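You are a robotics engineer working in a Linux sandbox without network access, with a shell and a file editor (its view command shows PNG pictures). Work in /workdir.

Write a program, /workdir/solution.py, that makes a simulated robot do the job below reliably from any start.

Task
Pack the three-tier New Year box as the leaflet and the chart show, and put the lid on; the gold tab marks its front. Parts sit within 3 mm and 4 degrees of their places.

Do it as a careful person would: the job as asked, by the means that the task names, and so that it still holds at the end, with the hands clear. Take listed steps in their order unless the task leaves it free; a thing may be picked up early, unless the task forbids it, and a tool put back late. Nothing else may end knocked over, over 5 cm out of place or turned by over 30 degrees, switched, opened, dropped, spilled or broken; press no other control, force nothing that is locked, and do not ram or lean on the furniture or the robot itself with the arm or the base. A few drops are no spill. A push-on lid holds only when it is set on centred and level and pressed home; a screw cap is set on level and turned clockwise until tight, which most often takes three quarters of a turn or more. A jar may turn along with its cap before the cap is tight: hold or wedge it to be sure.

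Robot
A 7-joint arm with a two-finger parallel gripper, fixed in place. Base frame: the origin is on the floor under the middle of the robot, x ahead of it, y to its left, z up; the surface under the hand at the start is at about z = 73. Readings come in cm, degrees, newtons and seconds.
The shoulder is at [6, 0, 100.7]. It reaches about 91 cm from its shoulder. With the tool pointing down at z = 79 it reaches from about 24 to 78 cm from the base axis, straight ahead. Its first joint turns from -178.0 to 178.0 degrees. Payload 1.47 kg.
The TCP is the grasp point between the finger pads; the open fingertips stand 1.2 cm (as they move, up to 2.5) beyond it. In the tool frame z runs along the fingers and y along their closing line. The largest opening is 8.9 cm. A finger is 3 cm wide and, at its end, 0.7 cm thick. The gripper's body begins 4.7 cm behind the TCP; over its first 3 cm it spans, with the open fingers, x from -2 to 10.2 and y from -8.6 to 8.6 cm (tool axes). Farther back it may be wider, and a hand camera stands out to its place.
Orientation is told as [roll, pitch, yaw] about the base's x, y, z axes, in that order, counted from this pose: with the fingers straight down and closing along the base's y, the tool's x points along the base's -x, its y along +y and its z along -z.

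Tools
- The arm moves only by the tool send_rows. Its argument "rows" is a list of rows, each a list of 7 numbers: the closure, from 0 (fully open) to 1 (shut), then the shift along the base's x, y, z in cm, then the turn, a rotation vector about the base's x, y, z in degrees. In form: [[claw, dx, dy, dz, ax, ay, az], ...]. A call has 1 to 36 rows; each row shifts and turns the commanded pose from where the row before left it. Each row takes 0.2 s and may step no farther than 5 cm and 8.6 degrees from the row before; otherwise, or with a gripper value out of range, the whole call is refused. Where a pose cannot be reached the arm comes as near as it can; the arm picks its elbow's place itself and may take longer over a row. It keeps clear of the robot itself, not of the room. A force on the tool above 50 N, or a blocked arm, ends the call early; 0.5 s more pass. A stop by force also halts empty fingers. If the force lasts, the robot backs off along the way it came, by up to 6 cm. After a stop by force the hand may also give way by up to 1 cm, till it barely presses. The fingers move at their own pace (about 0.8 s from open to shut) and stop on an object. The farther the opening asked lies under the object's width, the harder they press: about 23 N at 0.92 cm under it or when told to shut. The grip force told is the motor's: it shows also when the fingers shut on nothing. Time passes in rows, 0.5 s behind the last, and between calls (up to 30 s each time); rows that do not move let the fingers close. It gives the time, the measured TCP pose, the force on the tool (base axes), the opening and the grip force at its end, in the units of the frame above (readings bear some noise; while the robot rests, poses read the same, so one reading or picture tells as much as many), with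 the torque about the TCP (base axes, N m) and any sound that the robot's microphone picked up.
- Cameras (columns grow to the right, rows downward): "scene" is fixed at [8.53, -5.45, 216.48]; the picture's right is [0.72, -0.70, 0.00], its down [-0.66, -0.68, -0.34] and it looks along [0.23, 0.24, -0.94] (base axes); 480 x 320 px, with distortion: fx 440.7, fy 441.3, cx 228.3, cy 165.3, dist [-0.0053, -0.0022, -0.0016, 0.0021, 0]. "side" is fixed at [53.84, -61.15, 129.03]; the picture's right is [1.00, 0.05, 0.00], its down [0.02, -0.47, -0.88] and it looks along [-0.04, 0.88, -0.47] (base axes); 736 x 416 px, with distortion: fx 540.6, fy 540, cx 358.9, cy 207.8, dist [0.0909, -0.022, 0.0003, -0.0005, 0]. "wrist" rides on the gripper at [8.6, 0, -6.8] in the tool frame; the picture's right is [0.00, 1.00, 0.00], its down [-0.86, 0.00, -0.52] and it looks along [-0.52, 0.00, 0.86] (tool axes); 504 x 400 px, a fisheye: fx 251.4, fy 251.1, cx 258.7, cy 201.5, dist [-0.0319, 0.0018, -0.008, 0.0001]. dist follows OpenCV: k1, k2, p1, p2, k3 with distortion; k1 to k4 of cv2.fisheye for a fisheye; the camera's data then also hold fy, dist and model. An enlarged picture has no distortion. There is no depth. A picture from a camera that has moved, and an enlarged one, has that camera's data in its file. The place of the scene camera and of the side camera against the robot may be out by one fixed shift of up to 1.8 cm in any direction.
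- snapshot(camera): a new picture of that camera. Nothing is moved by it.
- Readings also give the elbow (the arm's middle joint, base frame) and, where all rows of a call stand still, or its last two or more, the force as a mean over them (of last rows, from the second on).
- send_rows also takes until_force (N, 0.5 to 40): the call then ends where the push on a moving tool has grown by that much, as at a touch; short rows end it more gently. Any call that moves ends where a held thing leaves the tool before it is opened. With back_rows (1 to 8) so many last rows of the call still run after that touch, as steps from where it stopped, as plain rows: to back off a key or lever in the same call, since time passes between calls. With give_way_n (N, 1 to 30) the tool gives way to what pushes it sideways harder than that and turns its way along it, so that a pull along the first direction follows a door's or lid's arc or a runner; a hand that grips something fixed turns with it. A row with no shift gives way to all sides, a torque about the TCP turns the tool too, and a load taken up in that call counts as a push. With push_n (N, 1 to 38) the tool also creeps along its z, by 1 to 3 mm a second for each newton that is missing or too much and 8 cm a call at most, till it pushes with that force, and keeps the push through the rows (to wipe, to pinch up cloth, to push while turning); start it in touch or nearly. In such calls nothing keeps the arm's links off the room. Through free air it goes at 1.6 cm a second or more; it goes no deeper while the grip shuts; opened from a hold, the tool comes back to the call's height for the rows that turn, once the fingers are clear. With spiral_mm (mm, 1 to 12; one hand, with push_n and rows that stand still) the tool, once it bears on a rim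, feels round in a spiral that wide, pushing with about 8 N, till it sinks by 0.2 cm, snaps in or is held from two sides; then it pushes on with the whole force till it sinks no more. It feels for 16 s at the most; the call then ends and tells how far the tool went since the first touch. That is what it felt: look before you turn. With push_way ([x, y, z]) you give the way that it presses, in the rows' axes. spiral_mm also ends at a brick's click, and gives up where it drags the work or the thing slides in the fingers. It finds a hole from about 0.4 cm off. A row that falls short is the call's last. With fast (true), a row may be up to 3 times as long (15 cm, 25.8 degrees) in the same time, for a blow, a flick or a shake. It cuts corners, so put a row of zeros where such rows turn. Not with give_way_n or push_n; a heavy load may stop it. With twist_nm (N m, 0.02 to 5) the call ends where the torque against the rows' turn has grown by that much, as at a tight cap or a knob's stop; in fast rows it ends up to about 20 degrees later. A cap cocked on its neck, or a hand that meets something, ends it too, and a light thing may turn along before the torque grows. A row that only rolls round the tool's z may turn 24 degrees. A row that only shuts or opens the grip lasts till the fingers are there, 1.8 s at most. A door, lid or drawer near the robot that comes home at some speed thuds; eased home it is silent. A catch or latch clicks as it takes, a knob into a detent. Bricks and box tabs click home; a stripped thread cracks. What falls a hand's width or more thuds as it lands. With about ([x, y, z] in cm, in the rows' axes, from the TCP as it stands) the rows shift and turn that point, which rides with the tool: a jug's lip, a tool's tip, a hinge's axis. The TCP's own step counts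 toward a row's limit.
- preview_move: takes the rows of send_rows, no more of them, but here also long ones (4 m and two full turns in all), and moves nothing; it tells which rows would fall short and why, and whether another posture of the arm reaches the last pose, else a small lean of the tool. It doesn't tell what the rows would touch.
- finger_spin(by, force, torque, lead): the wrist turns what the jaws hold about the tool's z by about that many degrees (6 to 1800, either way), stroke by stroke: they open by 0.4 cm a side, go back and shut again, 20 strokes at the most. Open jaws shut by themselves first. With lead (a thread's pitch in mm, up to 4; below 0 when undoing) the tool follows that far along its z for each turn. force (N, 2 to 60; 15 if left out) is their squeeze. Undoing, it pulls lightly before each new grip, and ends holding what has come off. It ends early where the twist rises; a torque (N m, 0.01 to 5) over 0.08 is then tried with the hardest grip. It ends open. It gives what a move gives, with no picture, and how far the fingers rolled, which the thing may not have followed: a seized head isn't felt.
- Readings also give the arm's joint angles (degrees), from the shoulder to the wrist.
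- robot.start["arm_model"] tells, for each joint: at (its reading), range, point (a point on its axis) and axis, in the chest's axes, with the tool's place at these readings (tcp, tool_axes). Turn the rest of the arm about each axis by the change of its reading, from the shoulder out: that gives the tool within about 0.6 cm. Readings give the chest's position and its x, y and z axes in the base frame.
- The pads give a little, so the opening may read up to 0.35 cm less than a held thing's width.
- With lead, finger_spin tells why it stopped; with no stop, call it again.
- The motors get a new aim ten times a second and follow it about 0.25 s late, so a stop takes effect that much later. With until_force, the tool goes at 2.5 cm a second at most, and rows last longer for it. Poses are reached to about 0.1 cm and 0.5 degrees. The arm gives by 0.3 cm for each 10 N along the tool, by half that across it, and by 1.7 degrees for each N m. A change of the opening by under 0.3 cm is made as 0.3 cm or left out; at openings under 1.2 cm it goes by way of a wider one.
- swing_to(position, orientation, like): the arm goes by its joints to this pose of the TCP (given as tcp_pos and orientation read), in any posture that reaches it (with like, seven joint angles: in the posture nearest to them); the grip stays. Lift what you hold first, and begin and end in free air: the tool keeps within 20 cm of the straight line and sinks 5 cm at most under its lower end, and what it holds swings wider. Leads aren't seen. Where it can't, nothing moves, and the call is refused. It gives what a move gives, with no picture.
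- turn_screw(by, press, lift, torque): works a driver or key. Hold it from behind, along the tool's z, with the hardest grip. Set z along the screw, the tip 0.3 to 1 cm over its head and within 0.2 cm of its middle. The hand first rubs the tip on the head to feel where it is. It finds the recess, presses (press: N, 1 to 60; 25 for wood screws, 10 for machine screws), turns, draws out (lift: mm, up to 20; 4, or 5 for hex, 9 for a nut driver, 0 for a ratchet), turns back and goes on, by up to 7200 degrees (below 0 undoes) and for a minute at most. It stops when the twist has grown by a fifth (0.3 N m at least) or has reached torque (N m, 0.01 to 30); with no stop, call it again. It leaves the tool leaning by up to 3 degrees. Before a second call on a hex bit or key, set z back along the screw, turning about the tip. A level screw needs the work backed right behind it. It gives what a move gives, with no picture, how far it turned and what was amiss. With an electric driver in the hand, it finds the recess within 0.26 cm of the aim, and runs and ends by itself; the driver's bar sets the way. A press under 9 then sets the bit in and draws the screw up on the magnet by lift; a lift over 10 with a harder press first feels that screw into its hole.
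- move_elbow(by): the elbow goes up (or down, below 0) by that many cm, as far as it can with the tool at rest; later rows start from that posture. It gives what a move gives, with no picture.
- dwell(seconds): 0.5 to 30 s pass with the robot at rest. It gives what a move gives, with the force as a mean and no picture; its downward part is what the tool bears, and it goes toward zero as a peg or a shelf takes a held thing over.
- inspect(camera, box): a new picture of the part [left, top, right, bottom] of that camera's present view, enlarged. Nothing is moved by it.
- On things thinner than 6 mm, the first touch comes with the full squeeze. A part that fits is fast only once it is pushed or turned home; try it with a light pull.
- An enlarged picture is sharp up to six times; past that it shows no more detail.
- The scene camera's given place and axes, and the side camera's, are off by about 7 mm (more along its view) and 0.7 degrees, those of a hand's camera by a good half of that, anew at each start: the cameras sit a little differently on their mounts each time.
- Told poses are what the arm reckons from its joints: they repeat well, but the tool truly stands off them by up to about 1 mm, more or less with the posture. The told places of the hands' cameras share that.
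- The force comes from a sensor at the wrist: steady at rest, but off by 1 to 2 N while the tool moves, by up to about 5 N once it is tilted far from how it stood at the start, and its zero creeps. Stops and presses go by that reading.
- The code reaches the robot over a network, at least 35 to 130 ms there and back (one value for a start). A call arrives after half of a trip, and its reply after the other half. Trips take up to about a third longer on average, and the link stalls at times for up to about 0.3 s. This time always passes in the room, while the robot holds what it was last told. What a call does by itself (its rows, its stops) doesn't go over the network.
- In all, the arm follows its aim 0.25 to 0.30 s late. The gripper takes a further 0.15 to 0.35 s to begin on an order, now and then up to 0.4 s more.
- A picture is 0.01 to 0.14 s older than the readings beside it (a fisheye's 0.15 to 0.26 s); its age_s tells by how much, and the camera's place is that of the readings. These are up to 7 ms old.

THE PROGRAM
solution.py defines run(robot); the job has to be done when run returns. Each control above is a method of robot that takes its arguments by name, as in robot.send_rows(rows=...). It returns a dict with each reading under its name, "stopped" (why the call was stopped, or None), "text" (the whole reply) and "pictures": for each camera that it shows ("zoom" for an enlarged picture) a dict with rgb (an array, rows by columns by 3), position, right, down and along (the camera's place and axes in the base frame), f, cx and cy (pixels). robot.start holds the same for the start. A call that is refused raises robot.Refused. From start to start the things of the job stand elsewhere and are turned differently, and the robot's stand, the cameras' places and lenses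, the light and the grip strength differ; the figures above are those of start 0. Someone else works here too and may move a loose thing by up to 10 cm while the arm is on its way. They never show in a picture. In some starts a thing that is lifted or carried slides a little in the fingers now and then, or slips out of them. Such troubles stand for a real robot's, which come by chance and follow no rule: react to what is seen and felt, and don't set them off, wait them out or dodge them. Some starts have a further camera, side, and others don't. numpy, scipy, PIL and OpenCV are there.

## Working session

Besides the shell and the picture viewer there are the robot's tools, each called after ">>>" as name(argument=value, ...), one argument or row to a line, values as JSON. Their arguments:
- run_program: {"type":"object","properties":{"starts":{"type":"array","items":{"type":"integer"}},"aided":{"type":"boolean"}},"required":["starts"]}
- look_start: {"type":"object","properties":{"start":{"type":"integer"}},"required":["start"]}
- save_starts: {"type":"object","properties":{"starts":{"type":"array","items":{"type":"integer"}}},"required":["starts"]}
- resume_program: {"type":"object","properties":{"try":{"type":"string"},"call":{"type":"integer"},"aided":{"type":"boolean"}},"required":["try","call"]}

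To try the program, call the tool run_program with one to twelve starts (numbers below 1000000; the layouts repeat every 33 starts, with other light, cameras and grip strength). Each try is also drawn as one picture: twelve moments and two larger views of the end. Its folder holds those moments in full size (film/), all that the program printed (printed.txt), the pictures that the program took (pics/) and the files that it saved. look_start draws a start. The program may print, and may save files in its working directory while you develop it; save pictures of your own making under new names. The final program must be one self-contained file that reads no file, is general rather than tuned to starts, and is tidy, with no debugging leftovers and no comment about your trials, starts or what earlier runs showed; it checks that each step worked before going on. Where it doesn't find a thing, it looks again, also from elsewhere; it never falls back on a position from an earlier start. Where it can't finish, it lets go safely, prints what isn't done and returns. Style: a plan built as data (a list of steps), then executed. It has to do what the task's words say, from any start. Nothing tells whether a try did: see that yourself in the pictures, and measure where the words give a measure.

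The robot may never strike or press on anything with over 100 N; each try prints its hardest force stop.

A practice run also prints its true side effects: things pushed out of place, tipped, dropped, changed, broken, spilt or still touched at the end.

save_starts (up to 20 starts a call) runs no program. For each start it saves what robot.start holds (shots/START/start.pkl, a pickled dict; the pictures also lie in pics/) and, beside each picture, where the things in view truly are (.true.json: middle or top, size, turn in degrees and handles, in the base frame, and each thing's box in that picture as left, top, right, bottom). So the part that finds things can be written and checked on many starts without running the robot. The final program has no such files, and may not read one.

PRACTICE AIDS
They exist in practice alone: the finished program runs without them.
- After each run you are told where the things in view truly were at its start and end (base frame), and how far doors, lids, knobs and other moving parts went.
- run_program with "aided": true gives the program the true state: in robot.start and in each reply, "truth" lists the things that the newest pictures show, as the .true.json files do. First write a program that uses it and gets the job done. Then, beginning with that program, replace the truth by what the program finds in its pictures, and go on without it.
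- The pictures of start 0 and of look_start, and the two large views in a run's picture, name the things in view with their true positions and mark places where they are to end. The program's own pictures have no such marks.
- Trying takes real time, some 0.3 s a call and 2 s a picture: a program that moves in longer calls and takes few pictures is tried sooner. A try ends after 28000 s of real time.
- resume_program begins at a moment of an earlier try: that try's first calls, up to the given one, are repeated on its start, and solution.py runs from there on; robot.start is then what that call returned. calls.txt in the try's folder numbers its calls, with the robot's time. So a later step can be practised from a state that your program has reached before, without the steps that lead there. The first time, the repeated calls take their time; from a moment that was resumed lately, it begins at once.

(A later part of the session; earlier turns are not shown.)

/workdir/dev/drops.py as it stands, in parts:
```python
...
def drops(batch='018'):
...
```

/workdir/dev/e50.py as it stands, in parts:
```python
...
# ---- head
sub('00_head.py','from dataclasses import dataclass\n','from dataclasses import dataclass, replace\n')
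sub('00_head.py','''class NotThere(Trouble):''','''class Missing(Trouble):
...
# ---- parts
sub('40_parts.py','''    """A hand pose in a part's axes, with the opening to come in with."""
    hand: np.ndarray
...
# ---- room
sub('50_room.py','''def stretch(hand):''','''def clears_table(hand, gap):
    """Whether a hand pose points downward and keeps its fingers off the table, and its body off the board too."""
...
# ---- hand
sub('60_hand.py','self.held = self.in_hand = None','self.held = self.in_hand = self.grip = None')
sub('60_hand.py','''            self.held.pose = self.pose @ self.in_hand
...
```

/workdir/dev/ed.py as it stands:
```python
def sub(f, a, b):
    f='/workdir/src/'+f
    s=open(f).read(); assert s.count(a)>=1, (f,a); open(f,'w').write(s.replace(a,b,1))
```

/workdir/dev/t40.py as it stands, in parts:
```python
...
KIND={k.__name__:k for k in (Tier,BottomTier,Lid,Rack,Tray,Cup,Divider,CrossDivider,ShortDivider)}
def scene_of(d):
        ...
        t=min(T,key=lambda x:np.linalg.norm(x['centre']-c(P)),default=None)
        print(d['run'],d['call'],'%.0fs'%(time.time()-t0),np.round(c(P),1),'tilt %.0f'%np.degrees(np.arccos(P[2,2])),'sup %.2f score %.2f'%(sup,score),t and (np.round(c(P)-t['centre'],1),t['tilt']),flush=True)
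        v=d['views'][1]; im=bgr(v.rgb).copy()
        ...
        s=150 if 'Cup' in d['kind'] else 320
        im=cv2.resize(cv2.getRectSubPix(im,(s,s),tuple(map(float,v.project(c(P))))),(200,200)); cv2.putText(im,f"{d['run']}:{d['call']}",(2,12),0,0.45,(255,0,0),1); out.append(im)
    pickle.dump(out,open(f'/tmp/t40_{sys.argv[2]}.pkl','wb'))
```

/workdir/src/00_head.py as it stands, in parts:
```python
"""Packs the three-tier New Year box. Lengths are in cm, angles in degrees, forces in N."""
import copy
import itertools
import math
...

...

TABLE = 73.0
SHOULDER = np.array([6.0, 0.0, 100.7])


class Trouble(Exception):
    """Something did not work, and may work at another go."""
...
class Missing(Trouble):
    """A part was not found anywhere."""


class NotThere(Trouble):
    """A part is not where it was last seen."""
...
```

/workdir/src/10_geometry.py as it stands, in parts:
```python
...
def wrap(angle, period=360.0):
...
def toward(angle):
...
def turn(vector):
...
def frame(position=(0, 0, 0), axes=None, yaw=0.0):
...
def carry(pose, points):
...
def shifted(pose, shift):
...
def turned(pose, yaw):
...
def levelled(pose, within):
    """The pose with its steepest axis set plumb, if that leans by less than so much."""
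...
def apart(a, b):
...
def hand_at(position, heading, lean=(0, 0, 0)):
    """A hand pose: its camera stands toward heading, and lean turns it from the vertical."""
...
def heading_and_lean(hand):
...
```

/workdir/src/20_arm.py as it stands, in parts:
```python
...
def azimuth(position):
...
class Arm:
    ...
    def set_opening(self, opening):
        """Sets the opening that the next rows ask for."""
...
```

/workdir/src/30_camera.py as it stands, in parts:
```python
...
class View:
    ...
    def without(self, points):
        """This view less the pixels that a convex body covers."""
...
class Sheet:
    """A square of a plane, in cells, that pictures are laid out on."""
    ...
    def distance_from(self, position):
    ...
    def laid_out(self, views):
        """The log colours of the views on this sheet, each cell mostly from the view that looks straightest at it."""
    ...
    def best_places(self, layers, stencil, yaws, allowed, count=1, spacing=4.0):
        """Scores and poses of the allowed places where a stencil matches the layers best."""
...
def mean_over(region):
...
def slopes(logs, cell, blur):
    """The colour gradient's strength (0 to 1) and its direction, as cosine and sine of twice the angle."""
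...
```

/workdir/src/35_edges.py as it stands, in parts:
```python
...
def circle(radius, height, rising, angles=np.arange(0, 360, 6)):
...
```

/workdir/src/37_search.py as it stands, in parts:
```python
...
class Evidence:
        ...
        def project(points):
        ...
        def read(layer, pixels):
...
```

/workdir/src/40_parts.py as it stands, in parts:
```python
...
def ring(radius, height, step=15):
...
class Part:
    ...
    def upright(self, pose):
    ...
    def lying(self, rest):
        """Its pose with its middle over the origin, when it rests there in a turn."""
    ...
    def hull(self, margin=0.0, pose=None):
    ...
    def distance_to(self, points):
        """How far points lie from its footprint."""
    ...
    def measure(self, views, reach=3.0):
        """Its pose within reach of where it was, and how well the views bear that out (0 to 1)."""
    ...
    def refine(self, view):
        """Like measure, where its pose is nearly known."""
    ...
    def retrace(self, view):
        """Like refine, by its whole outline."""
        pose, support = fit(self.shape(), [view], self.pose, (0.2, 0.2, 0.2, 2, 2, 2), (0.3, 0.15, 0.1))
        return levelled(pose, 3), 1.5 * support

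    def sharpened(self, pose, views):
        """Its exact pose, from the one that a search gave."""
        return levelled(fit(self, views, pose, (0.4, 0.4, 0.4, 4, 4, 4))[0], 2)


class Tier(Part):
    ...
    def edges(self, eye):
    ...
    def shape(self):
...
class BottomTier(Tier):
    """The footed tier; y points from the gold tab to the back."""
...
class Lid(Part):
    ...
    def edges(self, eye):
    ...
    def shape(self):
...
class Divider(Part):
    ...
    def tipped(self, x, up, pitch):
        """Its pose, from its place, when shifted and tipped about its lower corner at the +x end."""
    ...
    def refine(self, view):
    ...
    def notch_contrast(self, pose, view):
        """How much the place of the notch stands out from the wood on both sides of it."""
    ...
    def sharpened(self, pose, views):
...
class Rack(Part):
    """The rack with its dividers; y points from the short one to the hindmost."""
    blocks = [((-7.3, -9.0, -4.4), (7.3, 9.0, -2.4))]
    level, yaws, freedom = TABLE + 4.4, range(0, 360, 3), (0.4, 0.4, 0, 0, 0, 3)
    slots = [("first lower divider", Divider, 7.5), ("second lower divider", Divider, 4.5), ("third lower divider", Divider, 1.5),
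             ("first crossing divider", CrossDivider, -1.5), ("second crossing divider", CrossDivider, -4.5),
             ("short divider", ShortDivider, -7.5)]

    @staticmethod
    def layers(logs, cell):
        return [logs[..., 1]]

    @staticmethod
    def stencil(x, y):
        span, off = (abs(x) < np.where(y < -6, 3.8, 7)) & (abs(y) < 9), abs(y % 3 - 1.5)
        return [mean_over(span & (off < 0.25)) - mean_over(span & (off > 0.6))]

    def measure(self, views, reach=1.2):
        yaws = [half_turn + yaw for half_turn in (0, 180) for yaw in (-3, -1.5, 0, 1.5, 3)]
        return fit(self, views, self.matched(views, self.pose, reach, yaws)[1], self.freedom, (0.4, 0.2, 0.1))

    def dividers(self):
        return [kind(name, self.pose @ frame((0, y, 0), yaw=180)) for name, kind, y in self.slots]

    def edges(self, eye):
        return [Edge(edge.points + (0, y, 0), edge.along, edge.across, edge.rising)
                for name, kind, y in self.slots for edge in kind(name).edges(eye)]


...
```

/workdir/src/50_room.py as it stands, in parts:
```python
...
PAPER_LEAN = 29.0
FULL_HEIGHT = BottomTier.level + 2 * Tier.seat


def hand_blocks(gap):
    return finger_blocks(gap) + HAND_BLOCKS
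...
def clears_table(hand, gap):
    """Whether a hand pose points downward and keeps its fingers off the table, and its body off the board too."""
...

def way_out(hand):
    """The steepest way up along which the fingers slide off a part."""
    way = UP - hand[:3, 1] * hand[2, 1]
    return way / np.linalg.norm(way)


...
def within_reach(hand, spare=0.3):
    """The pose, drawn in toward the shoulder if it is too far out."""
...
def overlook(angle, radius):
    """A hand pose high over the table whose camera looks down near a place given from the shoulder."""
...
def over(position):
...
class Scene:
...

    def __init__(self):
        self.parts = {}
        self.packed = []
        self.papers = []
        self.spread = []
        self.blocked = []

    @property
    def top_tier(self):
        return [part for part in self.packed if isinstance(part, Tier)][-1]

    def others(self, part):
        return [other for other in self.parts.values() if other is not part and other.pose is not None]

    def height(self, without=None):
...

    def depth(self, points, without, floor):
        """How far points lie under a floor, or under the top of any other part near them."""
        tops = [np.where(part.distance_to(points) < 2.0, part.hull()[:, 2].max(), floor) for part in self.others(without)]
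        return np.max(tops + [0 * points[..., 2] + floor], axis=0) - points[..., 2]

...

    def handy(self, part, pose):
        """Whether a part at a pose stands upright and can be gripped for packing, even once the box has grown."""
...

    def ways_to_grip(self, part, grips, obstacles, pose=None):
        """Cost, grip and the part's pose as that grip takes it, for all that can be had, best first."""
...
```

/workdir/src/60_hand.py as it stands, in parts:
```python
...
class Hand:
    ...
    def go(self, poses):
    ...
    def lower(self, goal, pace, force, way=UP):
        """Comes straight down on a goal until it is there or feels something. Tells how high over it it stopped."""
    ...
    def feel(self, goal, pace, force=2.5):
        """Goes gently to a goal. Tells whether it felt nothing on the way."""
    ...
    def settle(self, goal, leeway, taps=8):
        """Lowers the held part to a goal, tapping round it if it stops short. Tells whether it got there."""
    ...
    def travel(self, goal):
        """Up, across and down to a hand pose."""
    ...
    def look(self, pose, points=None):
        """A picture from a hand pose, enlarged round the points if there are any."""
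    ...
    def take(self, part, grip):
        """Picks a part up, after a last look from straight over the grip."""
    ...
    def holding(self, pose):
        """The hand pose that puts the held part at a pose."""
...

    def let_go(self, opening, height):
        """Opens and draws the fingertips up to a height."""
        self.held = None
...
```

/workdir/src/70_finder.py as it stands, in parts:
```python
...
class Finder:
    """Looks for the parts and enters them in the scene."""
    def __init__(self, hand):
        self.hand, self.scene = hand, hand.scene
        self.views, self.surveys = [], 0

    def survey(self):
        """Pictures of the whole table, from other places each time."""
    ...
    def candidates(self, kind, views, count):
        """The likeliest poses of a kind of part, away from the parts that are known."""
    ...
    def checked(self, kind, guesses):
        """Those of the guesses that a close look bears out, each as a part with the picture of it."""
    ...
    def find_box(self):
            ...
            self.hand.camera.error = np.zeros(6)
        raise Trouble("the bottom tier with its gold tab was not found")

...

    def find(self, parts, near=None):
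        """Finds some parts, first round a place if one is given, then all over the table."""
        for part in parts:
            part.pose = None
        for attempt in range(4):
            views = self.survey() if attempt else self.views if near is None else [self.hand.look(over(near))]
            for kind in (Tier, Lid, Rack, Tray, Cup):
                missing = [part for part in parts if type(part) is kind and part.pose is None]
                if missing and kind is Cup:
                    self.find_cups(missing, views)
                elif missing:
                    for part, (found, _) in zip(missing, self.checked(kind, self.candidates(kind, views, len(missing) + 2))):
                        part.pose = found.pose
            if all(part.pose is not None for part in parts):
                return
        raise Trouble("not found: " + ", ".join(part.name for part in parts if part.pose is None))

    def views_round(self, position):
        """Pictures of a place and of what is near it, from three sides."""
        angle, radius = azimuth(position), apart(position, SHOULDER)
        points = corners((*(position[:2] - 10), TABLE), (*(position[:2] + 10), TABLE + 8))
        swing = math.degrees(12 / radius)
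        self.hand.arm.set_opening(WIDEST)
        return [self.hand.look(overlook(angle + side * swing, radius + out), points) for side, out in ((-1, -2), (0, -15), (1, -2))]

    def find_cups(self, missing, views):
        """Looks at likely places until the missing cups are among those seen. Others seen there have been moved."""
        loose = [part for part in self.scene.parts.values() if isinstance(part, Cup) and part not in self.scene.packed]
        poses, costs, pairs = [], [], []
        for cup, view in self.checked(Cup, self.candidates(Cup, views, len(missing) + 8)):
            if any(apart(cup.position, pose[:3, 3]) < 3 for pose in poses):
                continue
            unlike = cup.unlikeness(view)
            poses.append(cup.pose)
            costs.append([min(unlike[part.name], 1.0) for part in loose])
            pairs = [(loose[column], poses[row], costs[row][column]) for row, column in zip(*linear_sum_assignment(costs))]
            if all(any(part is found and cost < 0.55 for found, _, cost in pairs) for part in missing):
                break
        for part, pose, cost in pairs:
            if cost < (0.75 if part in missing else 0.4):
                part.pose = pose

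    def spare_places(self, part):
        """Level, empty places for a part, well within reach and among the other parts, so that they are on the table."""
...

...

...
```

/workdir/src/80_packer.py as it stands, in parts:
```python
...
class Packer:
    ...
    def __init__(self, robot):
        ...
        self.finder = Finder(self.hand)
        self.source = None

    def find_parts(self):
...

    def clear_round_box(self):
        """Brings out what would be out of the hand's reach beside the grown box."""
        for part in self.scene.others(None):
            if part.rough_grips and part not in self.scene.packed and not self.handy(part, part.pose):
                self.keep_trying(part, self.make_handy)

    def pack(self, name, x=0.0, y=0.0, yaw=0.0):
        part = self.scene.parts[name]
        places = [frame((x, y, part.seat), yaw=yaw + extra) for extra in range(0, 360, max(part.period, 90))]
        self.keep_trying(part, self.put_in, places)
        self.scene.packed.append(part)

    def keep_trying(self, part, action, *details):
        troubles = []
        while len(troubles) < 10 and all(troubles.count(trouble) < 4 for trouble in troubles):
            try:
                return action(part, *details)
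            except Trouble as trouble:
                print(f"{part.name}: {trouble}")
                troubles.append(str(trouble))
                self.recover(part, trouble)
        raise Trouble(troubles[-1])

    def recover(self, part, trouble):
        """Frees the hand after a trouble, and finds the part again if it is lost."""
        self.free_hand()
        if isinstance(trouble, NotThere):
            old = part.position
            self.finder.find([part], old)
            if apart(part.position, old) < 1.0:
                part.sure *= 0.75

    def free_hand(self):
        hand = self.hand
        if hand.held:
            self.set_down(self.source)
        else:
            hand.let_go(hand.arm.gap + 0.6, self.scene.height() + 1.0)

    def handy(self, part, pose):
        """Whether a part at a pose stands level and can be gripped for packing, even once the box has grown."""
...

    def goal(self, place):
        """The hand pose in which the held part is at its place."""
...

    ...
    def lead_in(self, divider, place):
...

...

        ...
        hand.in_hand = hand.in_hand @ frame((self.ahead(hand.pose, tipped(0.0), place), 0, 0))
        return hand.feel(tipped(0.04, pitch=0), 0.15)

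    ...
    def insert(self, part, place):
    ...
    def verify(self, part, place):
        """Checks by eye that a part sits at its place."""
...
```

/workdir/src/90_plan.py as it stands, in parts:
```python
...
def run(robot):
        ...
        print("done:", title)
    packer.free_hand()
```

```bash
cd /workdir/dev; cat > e51.py <<'E'
from ed import sub
sub('70_finder.py','''        self.views, self.surveys = [], 0
''','''        self.views, self.surveys = [], 0
        self.random = np.random.default_rng(0)
''')
sub('70_finder.py','''        raise Trouble("the bottom tier with its gold tab was not found")''','''        raise Missing("the bottom tier with its gold tab was not found")''')
s=open('/workdir/src/70_finder.py').read()
a=s.index('    def find(self, parts'); b=s.index('    def find_cups(')
s=s[:a]+'''    def find(self, parts, near=None):
        """Finds some parts, first round a place if one is given, then all over the table."""
        for part in parts:
            part.pose, part.strayed = None, False
        for attempt in range(4):
            views = self.survey() if attempt else self.views if near is None else [self.hand.look(over(near))]
            for kind in (Tier, Lid, Rack, Tray, Cup):
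                missing = [part for part in parts if type(part) is kind and part.pose is None]
                if missing and kind is Cup:
                    self.find_cups(missing, views)
                elif missing:
                    for part, (found, _) in zip(missing, self.checked(kind, self.candidates(kind, views, len(missing) + 2))):
                        part.pose = found.pose
            for part in parts:
                if part.pose is None and part.falls:
                    any(self.locate(part, *place) for place in self.likely_places(part, views, near, attempt))
            if all(part.pose is not None for part in parts):
                return
        raise Missing("not found: " + ", ".join(part.name for part in parts if part.pose is None))

    def likely_places(self, part, views, near, attempt):
        """Where, and how far round, to search for a part that was not found standing upright."""
        if near is not None:
            yield near, 12
        if part.perches:
            yield from ((pose[:3, 3], 3) for pose in self.candidates(type(part), views, 3 + attempt))
        if near is not None and attempt:
            yield from ((near + toward(angle + 20 * attempt) * 15, 10) for angle in range(0, 360, 60))

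    def locate(self, part, place, reach):
        """Searches round a place for a part in any attitude, then takes a closer look. Tells whether it is there."""
        size = np.linalg.norm(np.ptp(part.hull(pose=frame()), axis=0)) / 2
        seeds = [] if part.stood is None else [part.stood]
        for share in (0.75, 1.0):
            masked = views = self.views_round(place, min(reach, 7) + size)
            for other in self.scene.others(part):
                if other.falls == part.falls and other.rough_grips:
                    masked = [view.without(other.hull(0.1 - 0.4 * other.perches)) for view in masked]
            pose, score = likeliest(part.shape(), masked, np.array([*self.scattered(part, place, reach), *seeds]), self.random)
            if score < share * part.telling:
                return False
            place, reach, seeds = part.hull(pose=pose).mean(0), 1.5, [pose]
        part.pose, part.strayed = part.sharpened(pose, views), True
        return True

    def scattered(self, part, place, reach):
        """Poses at random in which a part may have come to lie round a place, on the table or on other parts."""
        random, count = self.random, round(17000 * reach)
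        poses = np.array([part.lying(fall) for fall in part.falls])[random.integers(len(part.falls), size=count)]
        leans = random.normal(0, 18, (count, 3)) * (random.random((count, 1)) < 0.6)
        poses[:, :3] = turn(leans) @ turn(UP * random.uniform(0, 360, (count, 1))) @ poses[:, :3]
        spots = place + random.normal(0, reach / 2, (count, 3))
        spots[:, 2] = TABLE
        ground = TABLE + self.scene.depth(spots, part, TABLE + 1, 5.0) * random.uniform(-0.3, 1, count).clip(0)
        spots[:, 2] = ground - (poses[:, 2, :3] @ part.hull(pose=frame()).T).min(1) - poses[:, 2, 3]
        poses[:, :3, 3] += spots
        return poses

    def views_round(self, place, reach):
        """Pictures of a place and of what is within reach of it, from three sides."""
        angle, radius = azimuth(place), apart(place, SHOULDER)
        points = [place + point for point in ring(reach, 0, 45)] + [(*place[:2], TABLE)]
        swing = math.degrees(12 / radius)
        self.hand.arm.set_opening(WIDEST)
        return [self.hand.look(overlook(angle + side * swing, radius + out), points) for side, out in ((-1, -2), (0, -15), (1, -2))]

'''+s[b:]
a=s.index('    def spare_places(')
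s=s[:a]+'''    def spare_places(self, part, rest):
        """Level, empty places for a part in some turn, each with how busy it looks.

        They are well within reach and among the other parts, so that they are on the table."""
        sheet = Sheet(frame((*SHOULDER[:2], TABLE + 0.5)), 72, 0.25)
        spread = np.concatenate([other.hull() for other in self.scene.others(None)] + self.scene.spread)
        inside = np.zeros(sheet.points.shape[:2], np.uint8)
        cv2.fillConvexPoly(inside, cv2.convexHull(np.int32((spread[:, :2] - sheet.points[0, 0, :2]) / sheet.cell)), 1)
        half = part.hull(pose=part.lying(rest)).max(0)[:2]
        oblong, radius = half.max() > 3.5, sheet.distance_from(SHOULDER)
        allowed = (cv2.distanceTransform(inside, cv2.DIST_L2, 3) * sheet.cell > half.max() + 1) & (radius > 34) & (radius < 62)
        taken = np.any([other.distance_to(sheet.points) < 1.5 for other in self.scene.others(None)], axis=0)
        busy = np.maximum(slopes(sheet.laid_out(self.views), sheet.cell, 0.3)[0], taken)

        def footprint(x, y):
            beyond = np.hypot(np.maximum(abs(x) - half[0], 0), np.maximum(abs(y) - half[1], 0)) if oblong else np.hypot(x, y) - 2.5
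            return [-mean_over(beyond < 1.5)]

        places = sheet.best_places([busy], footprint, range(0, 180, 15) if oblong else (0,), allowed, 20, 4.0)
        return [(-score, turned(shifted(pose, -0.5 * UP), yaw) @ part.lying(rest))
                for score, pose in places for yaw in range(0, 360, 180 if oblong else 30)]
'''
open('/workdir/src/70_finder.py','w').write(s)
sub('50_room.py','''    def depth(self, points, without, floor):
        """How far points lie under a floor, or under the top of any other part near them."""
        tops = [np.where(part.distance_to(points) < 2.0,''','''    def depth(self, points, without, floor, near=2.0):
        """How far points lie under a floor, or under the top of any other part near them."""
        tops = [np.where(part.distance_to(points) < near,''')
sub('40_parts.py','''    level, yaws, freedom = TABLE + 4.4, range(0, 360, 3), (0.4, 0.4, 0, 0, 0, 3)''','''    level, yaws, freedom, falls = TABLE + 4.4, range(0, 360, 3), (0.4, 0.4, 0, 0, 0, 3), []''')
sub('40_parts.py','''    @property
    def middle(self):
        return self.hull().mean(0)

''','')

s=open('/workdir/src/80_packer.py').read()
s=s.replace('''FULL_HEIGHT = BottomTier.level + 2 * Tier.seat


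''','\n').replace("        self.source = None\n","")
a=s.index('    def clear_round_box('); b=s.index('    def goal(self')
s=s[:a]+'''    def clear_round_box(self):
        """Brings out what would be out of the hand's reach beside the grown box."""
        for part in self.scene.others(None):
            if part.perches and part not in self.scene.packed and not self.scene.handy(part, part.pose):
                self.keep_trying(part, self.make_ready, FULL_HEIGHT)

    def pack(self, name, x=0.0, y=0.0, yaw=0.0):
        part = self.scene.parts[name]
        places = [frame((x, y, part.seat), yaw=yaw + extra) for extra in range(0, 360, max(part.period, 90))]
        self.keep_trying(part, self.put_in, places)
        self.scene.packed.append(part)

    def keep_trying(self, part, action, *details):
        """Does something with a part; after a trouble it frees the hand, finds the part if it is lost, and starts anew."""
        troubles, lost_at = [], None
        while len(troubles) < 12 and all(troubles.count(trouble) < 4 for trouble in troubles):
            try:
                if troubles:
                    self.free_hand()
                if lost_at is not None:
                    self.find_again(part, lost_at)
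                    lost_at = None
                return action(part, *details)
            except Missing:
                raise
            except Trouble as trouble:
                print(f"{part.name}: {trouble}")
                troubles.append(str(trouble))
                if isinstance(trouble, NotThere):
                    lost_at = part.hull().mean(0)
        raise Trouble(troubles[-1])

    def find_again(self, part, place):
        self.finder.find([part], place)
        if apart(part.hull().mean(0), place) < 1.0:
            part.sure *= 0.75

    def free_hand(self):
        """Puts down what the hand holds, where it came from if it stood well there, and draws the hand up."""
        hand, part = self.hand, self.hand.held
        if not part:
            hand.let_go(hand.arm.gap + 0.6, self.scene.height() + 1.0)
        elif part.strayed or isinstance(part, Divider):
            self.set_down(self.next_stand(part, [(0, hand.grip, part.pose)])[2])
        else:
            self.set_down(part.stood)

    def examine(self, part):
        """Measures a small part's height and lean from two sides."""
        obstacles = self.scene.obstacles(part)
        ways = self.scene.ways_to_grip(part, part.grips, obstacles) or self.scene.ways_to_grip(part, part.rough_grips, obstacles)
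        if not ways:
            raise NotThere(f"there is no room to grip the {part.name}")
        _, grip, stance = ways[0]
        heading = heading_and_lean(stance @ grip.hand)[0]
        sides = [within_reach(hand_at(part.position + UP * up, heading + yaw), 0.9) for up in (12, 17, 22) for yaw in (90, -90)]
        side = min(sides, key=lambda hand: self.scene.cost(hand, grip.opening, obstacles) + 0.3 * hand[2, 3])
        self.hand.arm.set_opening(grip.opening)
        views = [self.hand.look(hand, part.hull(1.5)) for hand in (side, within_reach(shifted(stance @ grip.hand, UP * 7)))]
        pose, support = part.measure(views)
        if support < 0.8 * part.sure:
            raise NotThere(f"the {part.name} is not where it was")
        part.pose = levelled(pose, part.aslant)

    def set_down(self, pose):
        """Stands the held part at a place on the table or on the board."""
        hand, part = self.hand, self.hand.held
        goal = hand.holding(pose)
        hand.travel(within_reach(shifted(goal, UP * 4.5)))
        if not hand.settle(goal, 2.2):
            hand.lower(goal, 0.2, 3.0)
        hand.let_go(hand.grip.width + 1.2, part.hull()[:, 2].max() + 1.0)
        part.pose = part.stood = levelled(part.pose, 25)
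        part.strayed |= isinstance(part, Divider)

    def leads_on(self, part, pose, better_rests, obstacles):
        """Whether a part set down at a pose is handy there, or can be taken on to a better rest."""
        pose = levelled(pose, 25)
        if part.upright(pose):
            return self.scene.handy(part, pose)
        grips = [grip for grip in part.rough_grips if any(part.can_rest(rest, grip) for rest in better_rests)]
        return bool(self.scene.ways_to_grip(part, grips, obstacles, pose))

    def next_stand(self, part, ways):
        """The one of some ways to grip a part, and the spare place, that bring it nearest to being handy."""
        scene, obstacles = self.scene, self.scene.obstacles(part)
        ways = sorted({id(way[1]): way for way in reversed(ways)}.values(), key=lambda way: way[0])
        for rank, rests in enumerate(part.rests):
            options = []
            for rest in rests:
                usable = [way for way in ways if part.can_rest(rest, way[1])][:6]
                for busy, place in self.finder.spare_places(part, rest) if usable else ():
                    options.append(min(((cost + 30 * busy + scene.cost(place @ grip.hand, grip.opening, obstacles), grip, stance, place)
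                                        for cost, grip, stance in usable), key=lambda option: option[0]))
            for cost, grip, stance, place in sorted(options, key=lambda option: option[0])[:60]:
                if cost < math.inf and self.leads_on(part, place, sum(part.rests[:rank], []), obstacles):
                    return grip, stance, place
        raise Trouble(f"there is no room to grip the {part.name} and set it down")

    def make_ready(self, part, box_height=None):
        """Brings a part that is far off, hemmed in, aslant or fallen over to stand upright at a spare place."""
        scene = self.scene
        for _ in range(5):
            if part.perches and not part.strayed:
                self.examine(part)
            if not part.rough_grips or part.upright(part.pose) and scene.ways_to_grip(part, part.grips, scene.obstacles(part, box_height)):
                return
            grip, part.pose, place = self.next_stand(part, scene.ways_to_grip(part, part.rough_grips, scene.obstacles(part)))
            self.hand.take(part, grip)
            self.set_down(place)
            if part.perches and part.strayed:
                self.finder.find([part], part.position)
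        raise Trouble(f"the {part.name} does not stand up")

    def put_in(self, part, places):
        """Takes a part to its place in the top tier; places holds the poses there that are as good as each other."""
        scene, tier = self.scene, self.scene.top_tier
        self.make_ready(part)
        options = []
        for cost, grip, stance in scene.ways_to_grip(part, part.grips, scene.obstacles(part))[:12]:
            hands = [(tier.pose @ place @ part.slant @ grip.hand, place) for place in places]
            options += [(cost + scene.cost(hand, part.parting, np.zeros((0, 3))), grip, stance, place) for hand, place in hands]
        cost, grip, stance, place = min(options, key=lambda option: option[0], default=(math.inf,) * 4)
        if cost == math.inf:
            raise Trouble(f"there is no way to grip the {part.name}")
        part.pose = stance
        self.hand.take(part, grip)
        self.insert(part, place)
        part.strayed = False
        self.verify(part, place)

'''+s[b:]
s=s.replace("return hand.feel(tipped(0.04, pitch=0), 0.15)","return hand.feel(tipped(0.04, pitch=0), 0.15, 6.0)")
open('/workdir/src/80_packer.py','w').write(s)
sub('50_room.py','''    def handy(self, part, pose):''','''    def handy(self, part, pose):''')
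sub('80_packer.py','''if any(part.can_rest(rest, grip) for''','''if any(can_rest(part, rest, grip) for''')
sub('80_packer.py','''if part.can_rest(rest, way[1])]''','''if can_rest(part, rest, way[1])]''')
sub('50_room.py','''def way_out(hand):''','''def can_rest(part, rest, grip):
    """Whether a grip lets the hand set a part down in some turn."""
    return clears_table(frame(UP * TABLE) @ part.lying(rest) @ grip.hand, grip.opening)


def way_out(hand):''')
sub('90_plan.py','''    packer.free_hand()''','''    try:
        packer.free_hand()
    except Trouble:
        packer.hand.give_up()''')
sub('60_hand.py','''    def let_go(self''','''    def give_up(self):
        """Lowers what the hand holds until it rests on something, and lets go."""
        with contextlib.suppress(Trouble):
            if self.held:
                self.lower(shifted(self.pose, UP * (TABLE - self.held.hull()[:, 2].min())), 0.3, 3.0)
        self.let_go(self.arm.gap + 1.0, self.scene.height() + 1.0)

    def let_go(self''')
sub('00_head.py','import copy\n','import contextlib\nimport copy\n')
E
python3 e51.py; cat > t43.py <<'E'
"""offline: locate + sharpened on the drop pictures"""
from t40 import *
class H: pass
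D=[d for d in drops() if any(k in d['kind'] for k in sys.argv[1].split(','))]; D=D[int(sys.argv[2])::2]; out=[]
for d in D:
    if d['run']=='37' and d['call']==147: continue
    t0=time.time(); sc=scene_of(d); h=H(); h.scene=sc; F=Finder(h); F.views_round=lambda *a: d['views']
    part=KIND[d['kind']](d['name']); part.stood=d['source']
    at=d['pose']; back=(d['source'][:3,3]-at[:3,3])*(1,1,0); mid=at[:3,3]+back*min(1,4/np.linalg.norm(back))
    _l=likeliest; sc_=[]
    def likeliest(*a):
        r=_l(*a); sc_.append(round(r[1],2)); return r
    import off; off.likeliest=likeliest
    ok=F.locate(part,mid,12); likeliest=off.likeliest=_l
    v=d['views'][1]; im=bgr(v.rgb).copy()
    if ok:
        P=part.pose; c=part.hull().mean(0)
        key='divider' if 'Div' in d['kind'] else 'tier' if d['kind']=='Tier' else d['name'].split()[0]
        t=min([x for x in d['truth'] if key in x['name']],key=lambda x:np.linalg.norm(x['centre']-c),default=None)
        extra=[round(np.mean([part.notch_contrast(P@f,v) for v in d['views']]),2) for f in part.flips] if 'Div' in d['kind'] else ''
        print(d['run'],d['call'],'%.0fs'%(time.time()-t0),sc_,np.round(c,1),'tilt %.0f'%np.degrees(np.arccos(min(1,P[2,2]))),t and (np.round(c-t['centre'],1),t['tilt']),extra,'re',[round(part.refine(v)[1],2) for v in d['views']],flush=True)
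        for q in v.project(carry(P,part.shape().edges(carry(np.linalg.inv(P),v.eye))[0].points)): cv2.circle(im,tuple(np.int32(q)),1,(0,255,0),-1)
        if 'Div' in d['kind']: cv2.circle(im,tuple(np.int32(v.project(carry(P,part.notch)))),14,(255,0,0),1)
    else: c=mid; print(d['run'],d['call'],'not found',sc_)
    s=150 if 'Cup' in d['kind'] else 330
    im=cv2.resize(cv2.getRectSubPix(im,(s,s),tuple(map(float,v.project(c)))),(230,230)); cv2.putText(im,f"{d['run']}:{d['call']}",(2,12),0,0.45,(255,0,0),1); out.append(im)
pickle.dump(out,open(f'/tmp/t40_{sys.argv[2]}.pkl','wb'))
E
cat t40.sh; sed 's/t40.py/t43.py/g' t40.sh > t43.sh; chmod +x t43.sh; ./t43.sh Divider
```

```text
export OMP_NUM_THREADS=1 OPENBLAS_NUM_THREADS=1; (python3 t40.py $1 0 > /tmp/a.txt 2>&1 &  python3 t40.py $1 1 > /tmp/b.txt 2>&1; wait); cat /tmp/a.txt /tmp/b.txt
python3 -c "
import pickle,cv2,numpy as np
ims=pickle.load(open('/tmp/t40_0.pkl','rb'))+pickle.load(open('/tmp/t40_1.pkl','rb'))
while len(ims)%9: ims.append(ims[0]*0)
cv2.imwrite('/workdir/view/m.png',np.vstack([np.hstack(ims[i:i+9]) for i in range(0,len(ims),9)]))"
35 101 not found [np.float64(0.37), np.float64(0.38)]
37 83 11s [np.float64(0.74), np.float64(0.74)] [51.1 22.7 73.4] tilt 90 (array([0. , 0. , 0.2]), 90) [np.float32(1.97), np.float32(0.07), np.float32(0.07), np.float32(1.97)] re [np.float64(1.3), np.float64(1.48), np.float64(1.5)]
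41 107 10s [np.float64(0.73), np.float64(0.74)] [34.6 41.9 77.9] tilt 101 (array([-0.1, -0. ,  0.1]), 78) [np.float32(2.84), np.float32(0.04), np.float32(0.04), np.float32(2.84)] re [np.float64(1.16), np.float64(1.5), np.float64(1.44)]
41 456 10s [np.float64(0.47), np.float64(0.48)] [30.8 43.5 74.8] tilt 0 (array([-0.1, -0.1,  0. ]), 0) [np.float32(1.07), np.float32(0.08), np.float32(0.08), np.float32(1.07)] re [np.float64(1.34), np.float64(1.29), np.float64(1.5)]
47 87 10s [np.float64(0.75), np.float64(0.75)] [46.6 28.9 73.4] tilt 85 (array([-0. , -0.1,  0.2]), 90) [np.float32(2.36), np.float32(0.03), np.float32(0.03), np.float32(2.36)] re [np.float64(1.11), np.float64(1.5), np.float64(1.46)]
50 270 not found [np.float64(0.3)]
53 112 10s [np.float64(0.61), np.float64(0.62)] [54.3  9.1 76.6] tilt 109 (array([-0.,  0., -0.]), 65) [np.float32(2.89), np.float32(0.03), np.float32(0.03), np.float32(2.89)] re [np.float64(1.27), np.float64(1.08), np.float64(1.13)]
53 441 10s [np.float64(0.53), np.float64(0.53)] [45.1 17.1 73.7] tilt 90 (array([0. , 0.1, 0.1]), 90) [np.float32(1.75), np.float32(0.02), np.float32(0.02), np.float32(1.75)] re [np.float64(1.5), np.float64(1.5), np.float64(1.06)]
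55 101 9s [np.float64(0.64), np.float64(0.65)] [32.6 41.6 74.1] tilt 112 (array([0. , 0. , 0.2]), 69) [np.float32(2.82), np.float32(0.06), np.float32(0.06), np.float32(2.82)] re [np.float64(0.9), np.float64(1.05), np.float64(1.25)]
55 717 10s [np.float64(0.49), np.float64(0.55)] [40.1 33.3 84.9] tilt 4 (array([ 0. , -0.1,  0.1]), 176) [np.float32(1.13), np.float32(0.03), np.float32(0.03), np.float32(1.13)] re [np.float64(1.43), np.float64(1.43), np.float64(1.5)]
35 278 11s [np.float64(0.83), np.float64(0.85)] [37.5 54.6 77.7] tilt 90 (array([0.1, 0.1, 0.2]), 90) [np.float32(2.61), np.float32(0.02), np.float32(0.02), np.float32(2.61)] re [np.float64(1.21), np.float64(1.46), np.float64(1.38)]
37 97 11s [np.float64(0.66), np.float64(0.67)] [46.1 29.7 77.7] tilt 81 (array([-0. ,  0. ,  0.1]), 99) [np.float32(3.52), np.float32(0.02), np.float32(0.02), np.float32(3.52)] re [np.float64(1.45), np.float64(1.39), np.float64(1.4)]
41 280 11s [np.float64(0.77), np.float64(0.8)] [34.7 42.9 77.6] tilt 100 (array([-0. , -0.1,  0.1]), 79) [np.float32(3.03), np.float32(0.02), np.float32(0.02), np.float32(3.03)] re [np.float64(1.41), np.float64(1.46), np.float64(1.4)]
43 448 10s [np.float64(0.87), np.float64(0.87)] [22.4 53.8 74.3] tilt 88 (array([0.1, 0.1, 0.2]), 90) [np.float32(2.68), np.float32(0.02), np.float32(0.02), np.float32(2.68)] re [np.float64(1.48), np.float64(1.4), np.float64(1.5)]
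50 256 11s [np.float64(0.6), np.float64(0.61)] [52.3 46.4 75.9] tilt 0 (array([0.1, 0.2, 0.3]), 0) [np.float32(0.88), np.float32(0.28), np.float32(0.28), np.float32(0.88)] re [np.float64(1.36), np.float64(1.34), np.float64(1.5)]
50 952 8s [np.float64(0.49), np.float64(0.5)] [47.8 28.1 74.9] tilt 0 (array([0. , 0.2, 0.1]), 180) [np.float32(0.54), np.float32(0.13), np.float32(0.05), np.float32(0.06)] re [np.float64(1.45), np.float64(1.47), np.float64(1.39)]
53 257 10s [np.float64(0.5), np.float64(0.55)] [54.3  9.2 76.5] tilt 71 (array([-0. ,  0.1, -0.1]), 65) [np.float32(3.33), np.float32(0.02), np.float32(0.02), np.float32(3.33)] re [np.float64(1.47), np.float64(1.07), np.float64(1.07)]
53 455 8s [np.float64(0.56), np.float64(0.56)] [32.9 28.4 75.7] tilt 0 (array([0. , 0.1, 0.1]), 180) [np.float32(1.32), np.float32(0.05), np.float32(0.1), np.float32(0.12)] re [np.float64(1.32), np.float64(1.5), np.float64(1.42)]
55 701 9s [np.float64(0.68), np.float64(0.69)] [10.3 55.7 76.7] tilt 0 (array([0. , 0. , 0.1]), 0) [np.float32(0.41), np.float32(0.09), np.float32(0.09), np.float32(0.41)] re [np.float64(1.45), np.float64(1.45), np.float64(1.44)]
55 1859 10s [np.float64(0.62), np.float64(0.65)] [10.4 55.7 76.8] tilt 0 (array([ 0.1, -0. ,  0.2]), 0) [np.float32(0.58), np.float32(0.05), np.float32(0.05), np.float32(0.58)] re [np.float64(1.46), np.float64(1.45), np.float64(1.39)]
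```

View /workdir/view/m.png

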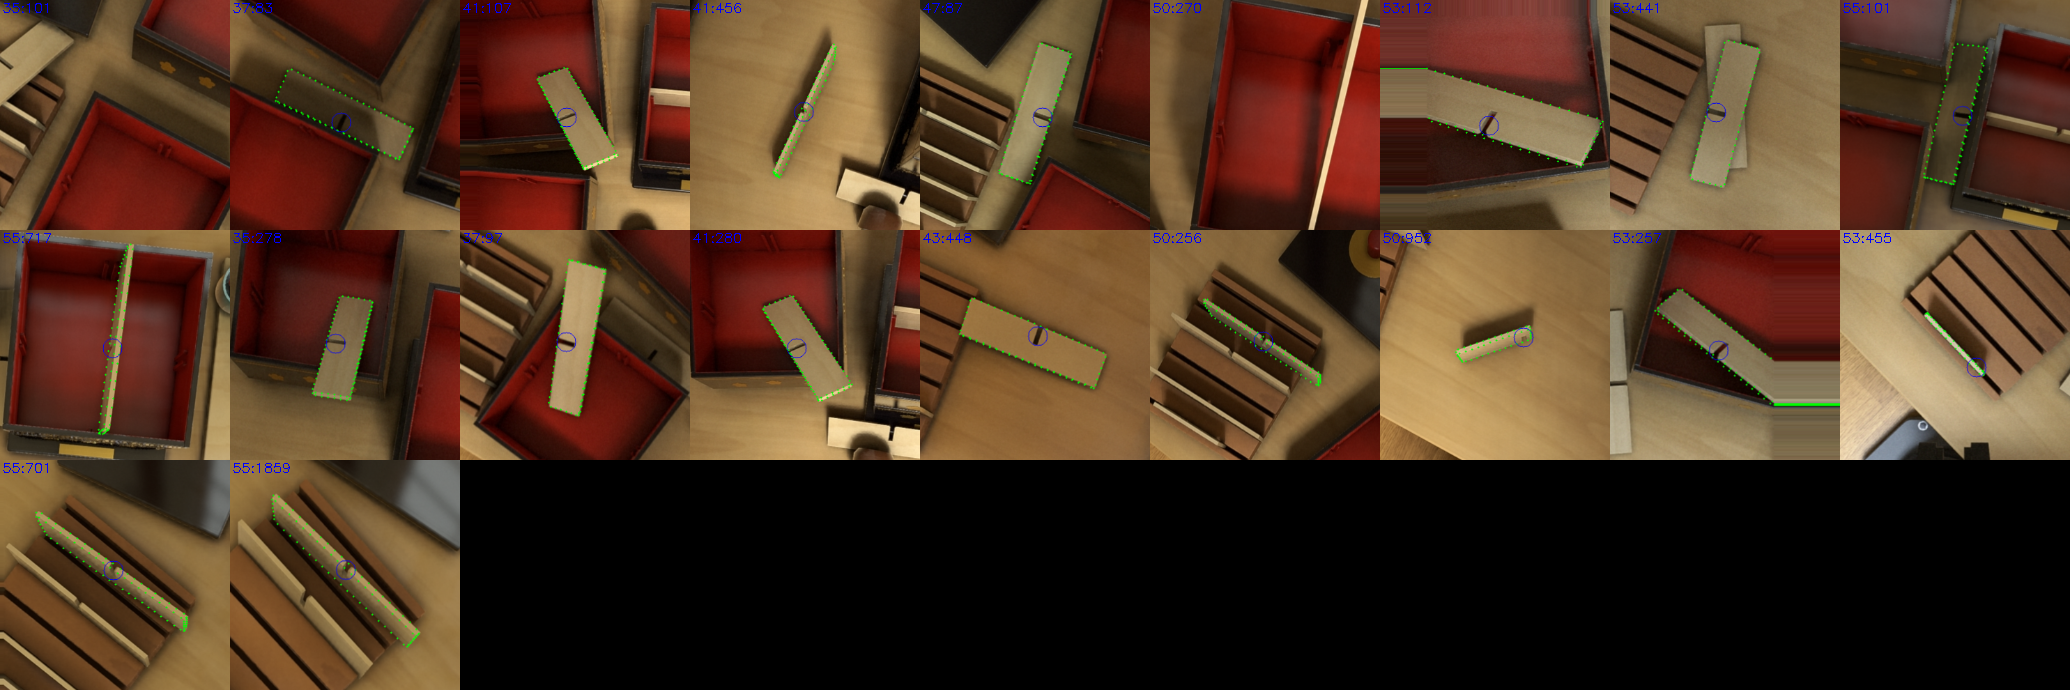

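```bash
cd /workdir/dev; python3 - <<'E'
from ed import sub
sub('40_parts.py','return levelled(pose, 3), 1.5 * support','return self.snapped(pose), support')
sub('40_parts.py','''    def sharpened(self, pose, views):
        """Its exact pose, from the one that a search gave."""
        return levelled(fit(self, views, pose, (0.4, 0.4, 0.4, 4, 4, 4))[0], 2)
''','''    def snapped(self, pose):
        """A measured pose, rid of a lean that is too slight to be true."""
        return levelled(pose, 2.0)

    def sharpened(self, pose, views):
        """Its exact pose, from the one that a search gave."""
        return self.snapped(fit(self, views, pose, (0.4, 0.4, 0.4, 4, 4, 4))[0])
''')
sub('40_parts.py','''    def sharpened(self, pose, views):
        pose = levelled(fit(self.shape(), views, pose, (0.3, 0.3, 0.3, 4, 4, 4), (0.15, 0.1))[0], self.aslant)
''','''    def snapped(self, pose):
        roll = wrap(math.degrees(math.atan2(pose[2, 1], pose[2, 2])), 90)
        if abs(roll) < 6 and abs(pose[2, 0]) < 0.2:
            pose = pose @ frame(-1.8 * UP, turn((-roll, 0, 0))) @ frame(1.8 * UP)
        return levelled(pose, 2.5)

    def sharpened(self, pose, views):
        pose = self.snapped(fit(self.shape(), views, pose, (0.3, 0.3, 0.3, 4, 4, 4), (0.15, 0.1))[0])
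''')
E
sed -i "s/sc_.append(round(r\[1\],2))/sc_.append(round(float(r[1]),2))/; s/\[round(part.refine(v)\[1\],2)/[round(float(part.refine(v)[1]),2)/; s/extra=\[round(np.mean(\(.*\)),2) for f/extra=[round(float(np.mean(\1)),2) for f/" t43.py; ./t43.sh Cup,Lid,Tray,Tier
```

```text
35 441 15s [0.58, 0.59] [51.3 29.5 75.4] tilt 0 None  re [0.7, 0.75, 0.5]
41 163 16s [0.49, 0.49] [56.9 27.3 75.7] tilt 152 (array([-0.1,  0.1,  0.1]), 150)  re [0.92, 0.85, 0.77]
/workdir/dev/t43.py:21: RuntimeWarning: invalid value encountered in arccos
  print(d['run'],d['call'],'%.0fs'%(time.time()-t0),sc_,np.round(c,1),'tilt %.0f'%np.degrees(np.arccos(min(1,P[2,2]))),t and (np.round(c-t['centre'],1),t['tilt']),extra,'re',[round(float(part.refine(v)[1]),2) for v in d['views']],flush=True)
41 234 15s [0.68, 0.67] [70.9 32.5 75. ] tilt nan None  re [0.89, 0.81, 0.83]
41 710 14s [0.41, 0.41] [32.  18.2 74.3] tilt 0 None  re [0.39, 0.81, 0.44]
43 161 15s [0.39, 0.39] [37.3 38.4 73.8] tilt 29 (array([ 0.5,  0.7, -3.1]), 0)  re [0.47, 0.78, 0.41]
43 420 not found [0.27, 0.28]
43 504 not found [0.2]
43 539 14s [0.74, 0.74] [23.4 74.9 74.8] tilt 0 (array([0.1, 0.2, 0.2]), 0)  re [0.99, 0.98, 0.93]
47 1000 13s [0.45, 0.46] [47.6 -1.8 81. ] tilt 16 (array([-0.1,  1.1, -1.9]), 0)  re [0.61, 0.6, 0.65]
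50 150 16s [0.78, 0.78] [ 59.  -34.4  75.9] tilt 0 (array([0.2, 0. , 0.1]), 0)  re [0.83, 0.84, 0.79]
50 847 16s [0.42, 0.42] [43.4  5.3 74.9] tilt 0 (array([0.1, 0.1, 0.1]), 0)  re [0.37, 0.89, 0.49]
50 1019 14s [0.63, 0.63] [61.2 21.8 75.4] tilt 6 (array([0.1, 0.2, 0.2]), 5)  re [0.86, 0.93, 0.85]
53 229 10s [0.49, 0.49] [ 36.2 -45.5  75.8] tilt 2 None  re [0.98, 0.97, 0.95]
53 479 16s [0.42, 0.46] [ 64.2 -63.2  74.5] tilt 13 None  re [0.57, 0.57, 0.32]
53 512 14s [0.34, 0.34] [48.   4.9 75.3] tilt 6 (array([0.1, 0.1, 0. ]), 5)  re [0.69, 0.84, 0.87]
55 136 15s [0.47, 0.47] [55.  21.6 75.8] tilt 0 (array([ 0.1,  0.1, -0. ]), 0)  re [0.27, 0.84, 0.46]
55 1389 15s [0.33, 0.33] [42.6 31.8 82.6] tilt 164 None  re [0.63, 0.7, 0.57]
55 1900 9s [0.5, 0.5] [49.  -0.1 74.8] tilt 0 None  re [1.0, 1.0, 0.98]
55 1952 14s [0.61, 0.6] [25.6 47.4 74.9] tilt 2 (array([0.1, 0.1, 0.1]), 2)  re [0.88, 0.99, 0.99]
37 116 15s [0.81, 0.81] [ 61.8 -22.2  75.9] tilt 0 (array([-0. ,  0.1,  0.1]), 0)  re [0.85, 0.81, 0.8]
37 165 17s [0.46, 0.46] [51.6  7.5 77.1] tilt 162 (array([-0. ,  0.1, -0.3]), 90)  re [0.72, 0.5, 0.63]
41 182 17s [0.35, 0.39] [31.8 28.7 75. ] tilt 90 (array([ 0. , -0. , -0.3]), 90)  re [0.0, 0.88, 0.89]
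41 691 9s [0.51, 0.52] [46.2  2.5 74.7] tilt 0 None  re [0.97, 1.0, 0.98]
41 724 14s [0.57, 0.57] [40.5 36.6 92.1] tilt 0 (array([-0.1, -0.1,  0.1]), 0)  re [0.83, 0.91, 0.8]
/workdir/dev/t43.py:21: RuntimeWarning: invalid value encountered in arccos
  print(d['run'],d['call'],'%.0fs'%(time.time()-t0),sc_,np.round(c,1),'tilt %.0f'%np.degrees(np.arccos(min(1,P[2,2]))),t and (np.round(c-t['centre'],1),t['tilt']),extra,'re',[round(float(part.refine(v)[1]),2) for v in d['views']],flush=True)
43 219 15s [0.5, 0.5] [61.9  9.6 75.9] tilt nan (array([-0. ,  0.1,  0.1]), 180)  re [0.94, 0.96, 0.9]
43 485 9s [0.51, 0.52] [65.3 15.8 76. ] tilt 0 None  re [0.98, 0.99, 0.97]
43 525 15s [0.81, 0.82] [61.7  5.1 76. ] tilt 0 None  re [0.86, 0.85, 0.76]
47 164 16s [0.48, 0.48] [51.2 -8.8 77.3] tilt 155 (array([-0. , -0.2,  0.1]), 136)  re [0.74, 0.65, 0.74]
50 131 16s [0.67, 0.68] [49.5 -8.  75.8] tilt 0 (array([0.1, 0.1, 0. ]), 0)  re [0.85, 0.88, 0.42]
50 226 9s [0.49, 0.49] [ 42.5 -32.6  75.2] tilt 11 None  re [0.97, 1.0, 0.93]
50 970 15s [0.5, 0.5] [75.3  2.5 74.9] tilt 0 None  re [0.78, 0.8, 0.78]
53 132 16s [0.77, 0.77] [ 42.2 -24.8  75.8] tilt 0 (array([0.1, 0. , 0. ]), 0)  re [0.7, 0.85, 0.65]
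53 413 15s [0.66, 0.66] [ 47.  -22.6  75.7] tilt 20 None  re [0.54, 0.76, 0.58]
53 498 not found [0.27, 0.28]
53 529 14s [0.58, 0.58] [47.9  4.8 75.3] tilt 6 (array([ 0. ,  0.1, -0. ]), 5)  re [0.86, 0.88, 0.74]
55 174 16s [0.8, 0.81] [40.1 29.7 77.1] tilt 16 (array([0.1, 0. , 0.2]), 0)  re [0.77, 0.8, 0.69]
55 1791 16s [0.65, 0.65] [57.1 30.  75.7] tilt 12 None  re [0.8, 0.82, 0.72]
55 1919 16s [0.76, 0.76] [59.   3.3 76.1] tilt 10 None  re [0.65, 0.69, 0.69]
55 2409 14s [0.66, 0.66] [25.5 47.4 74.9] tilt 0 (array([0. , 0. , 0.1]), 2)  re [0.98, 0.99, 0.99]
```

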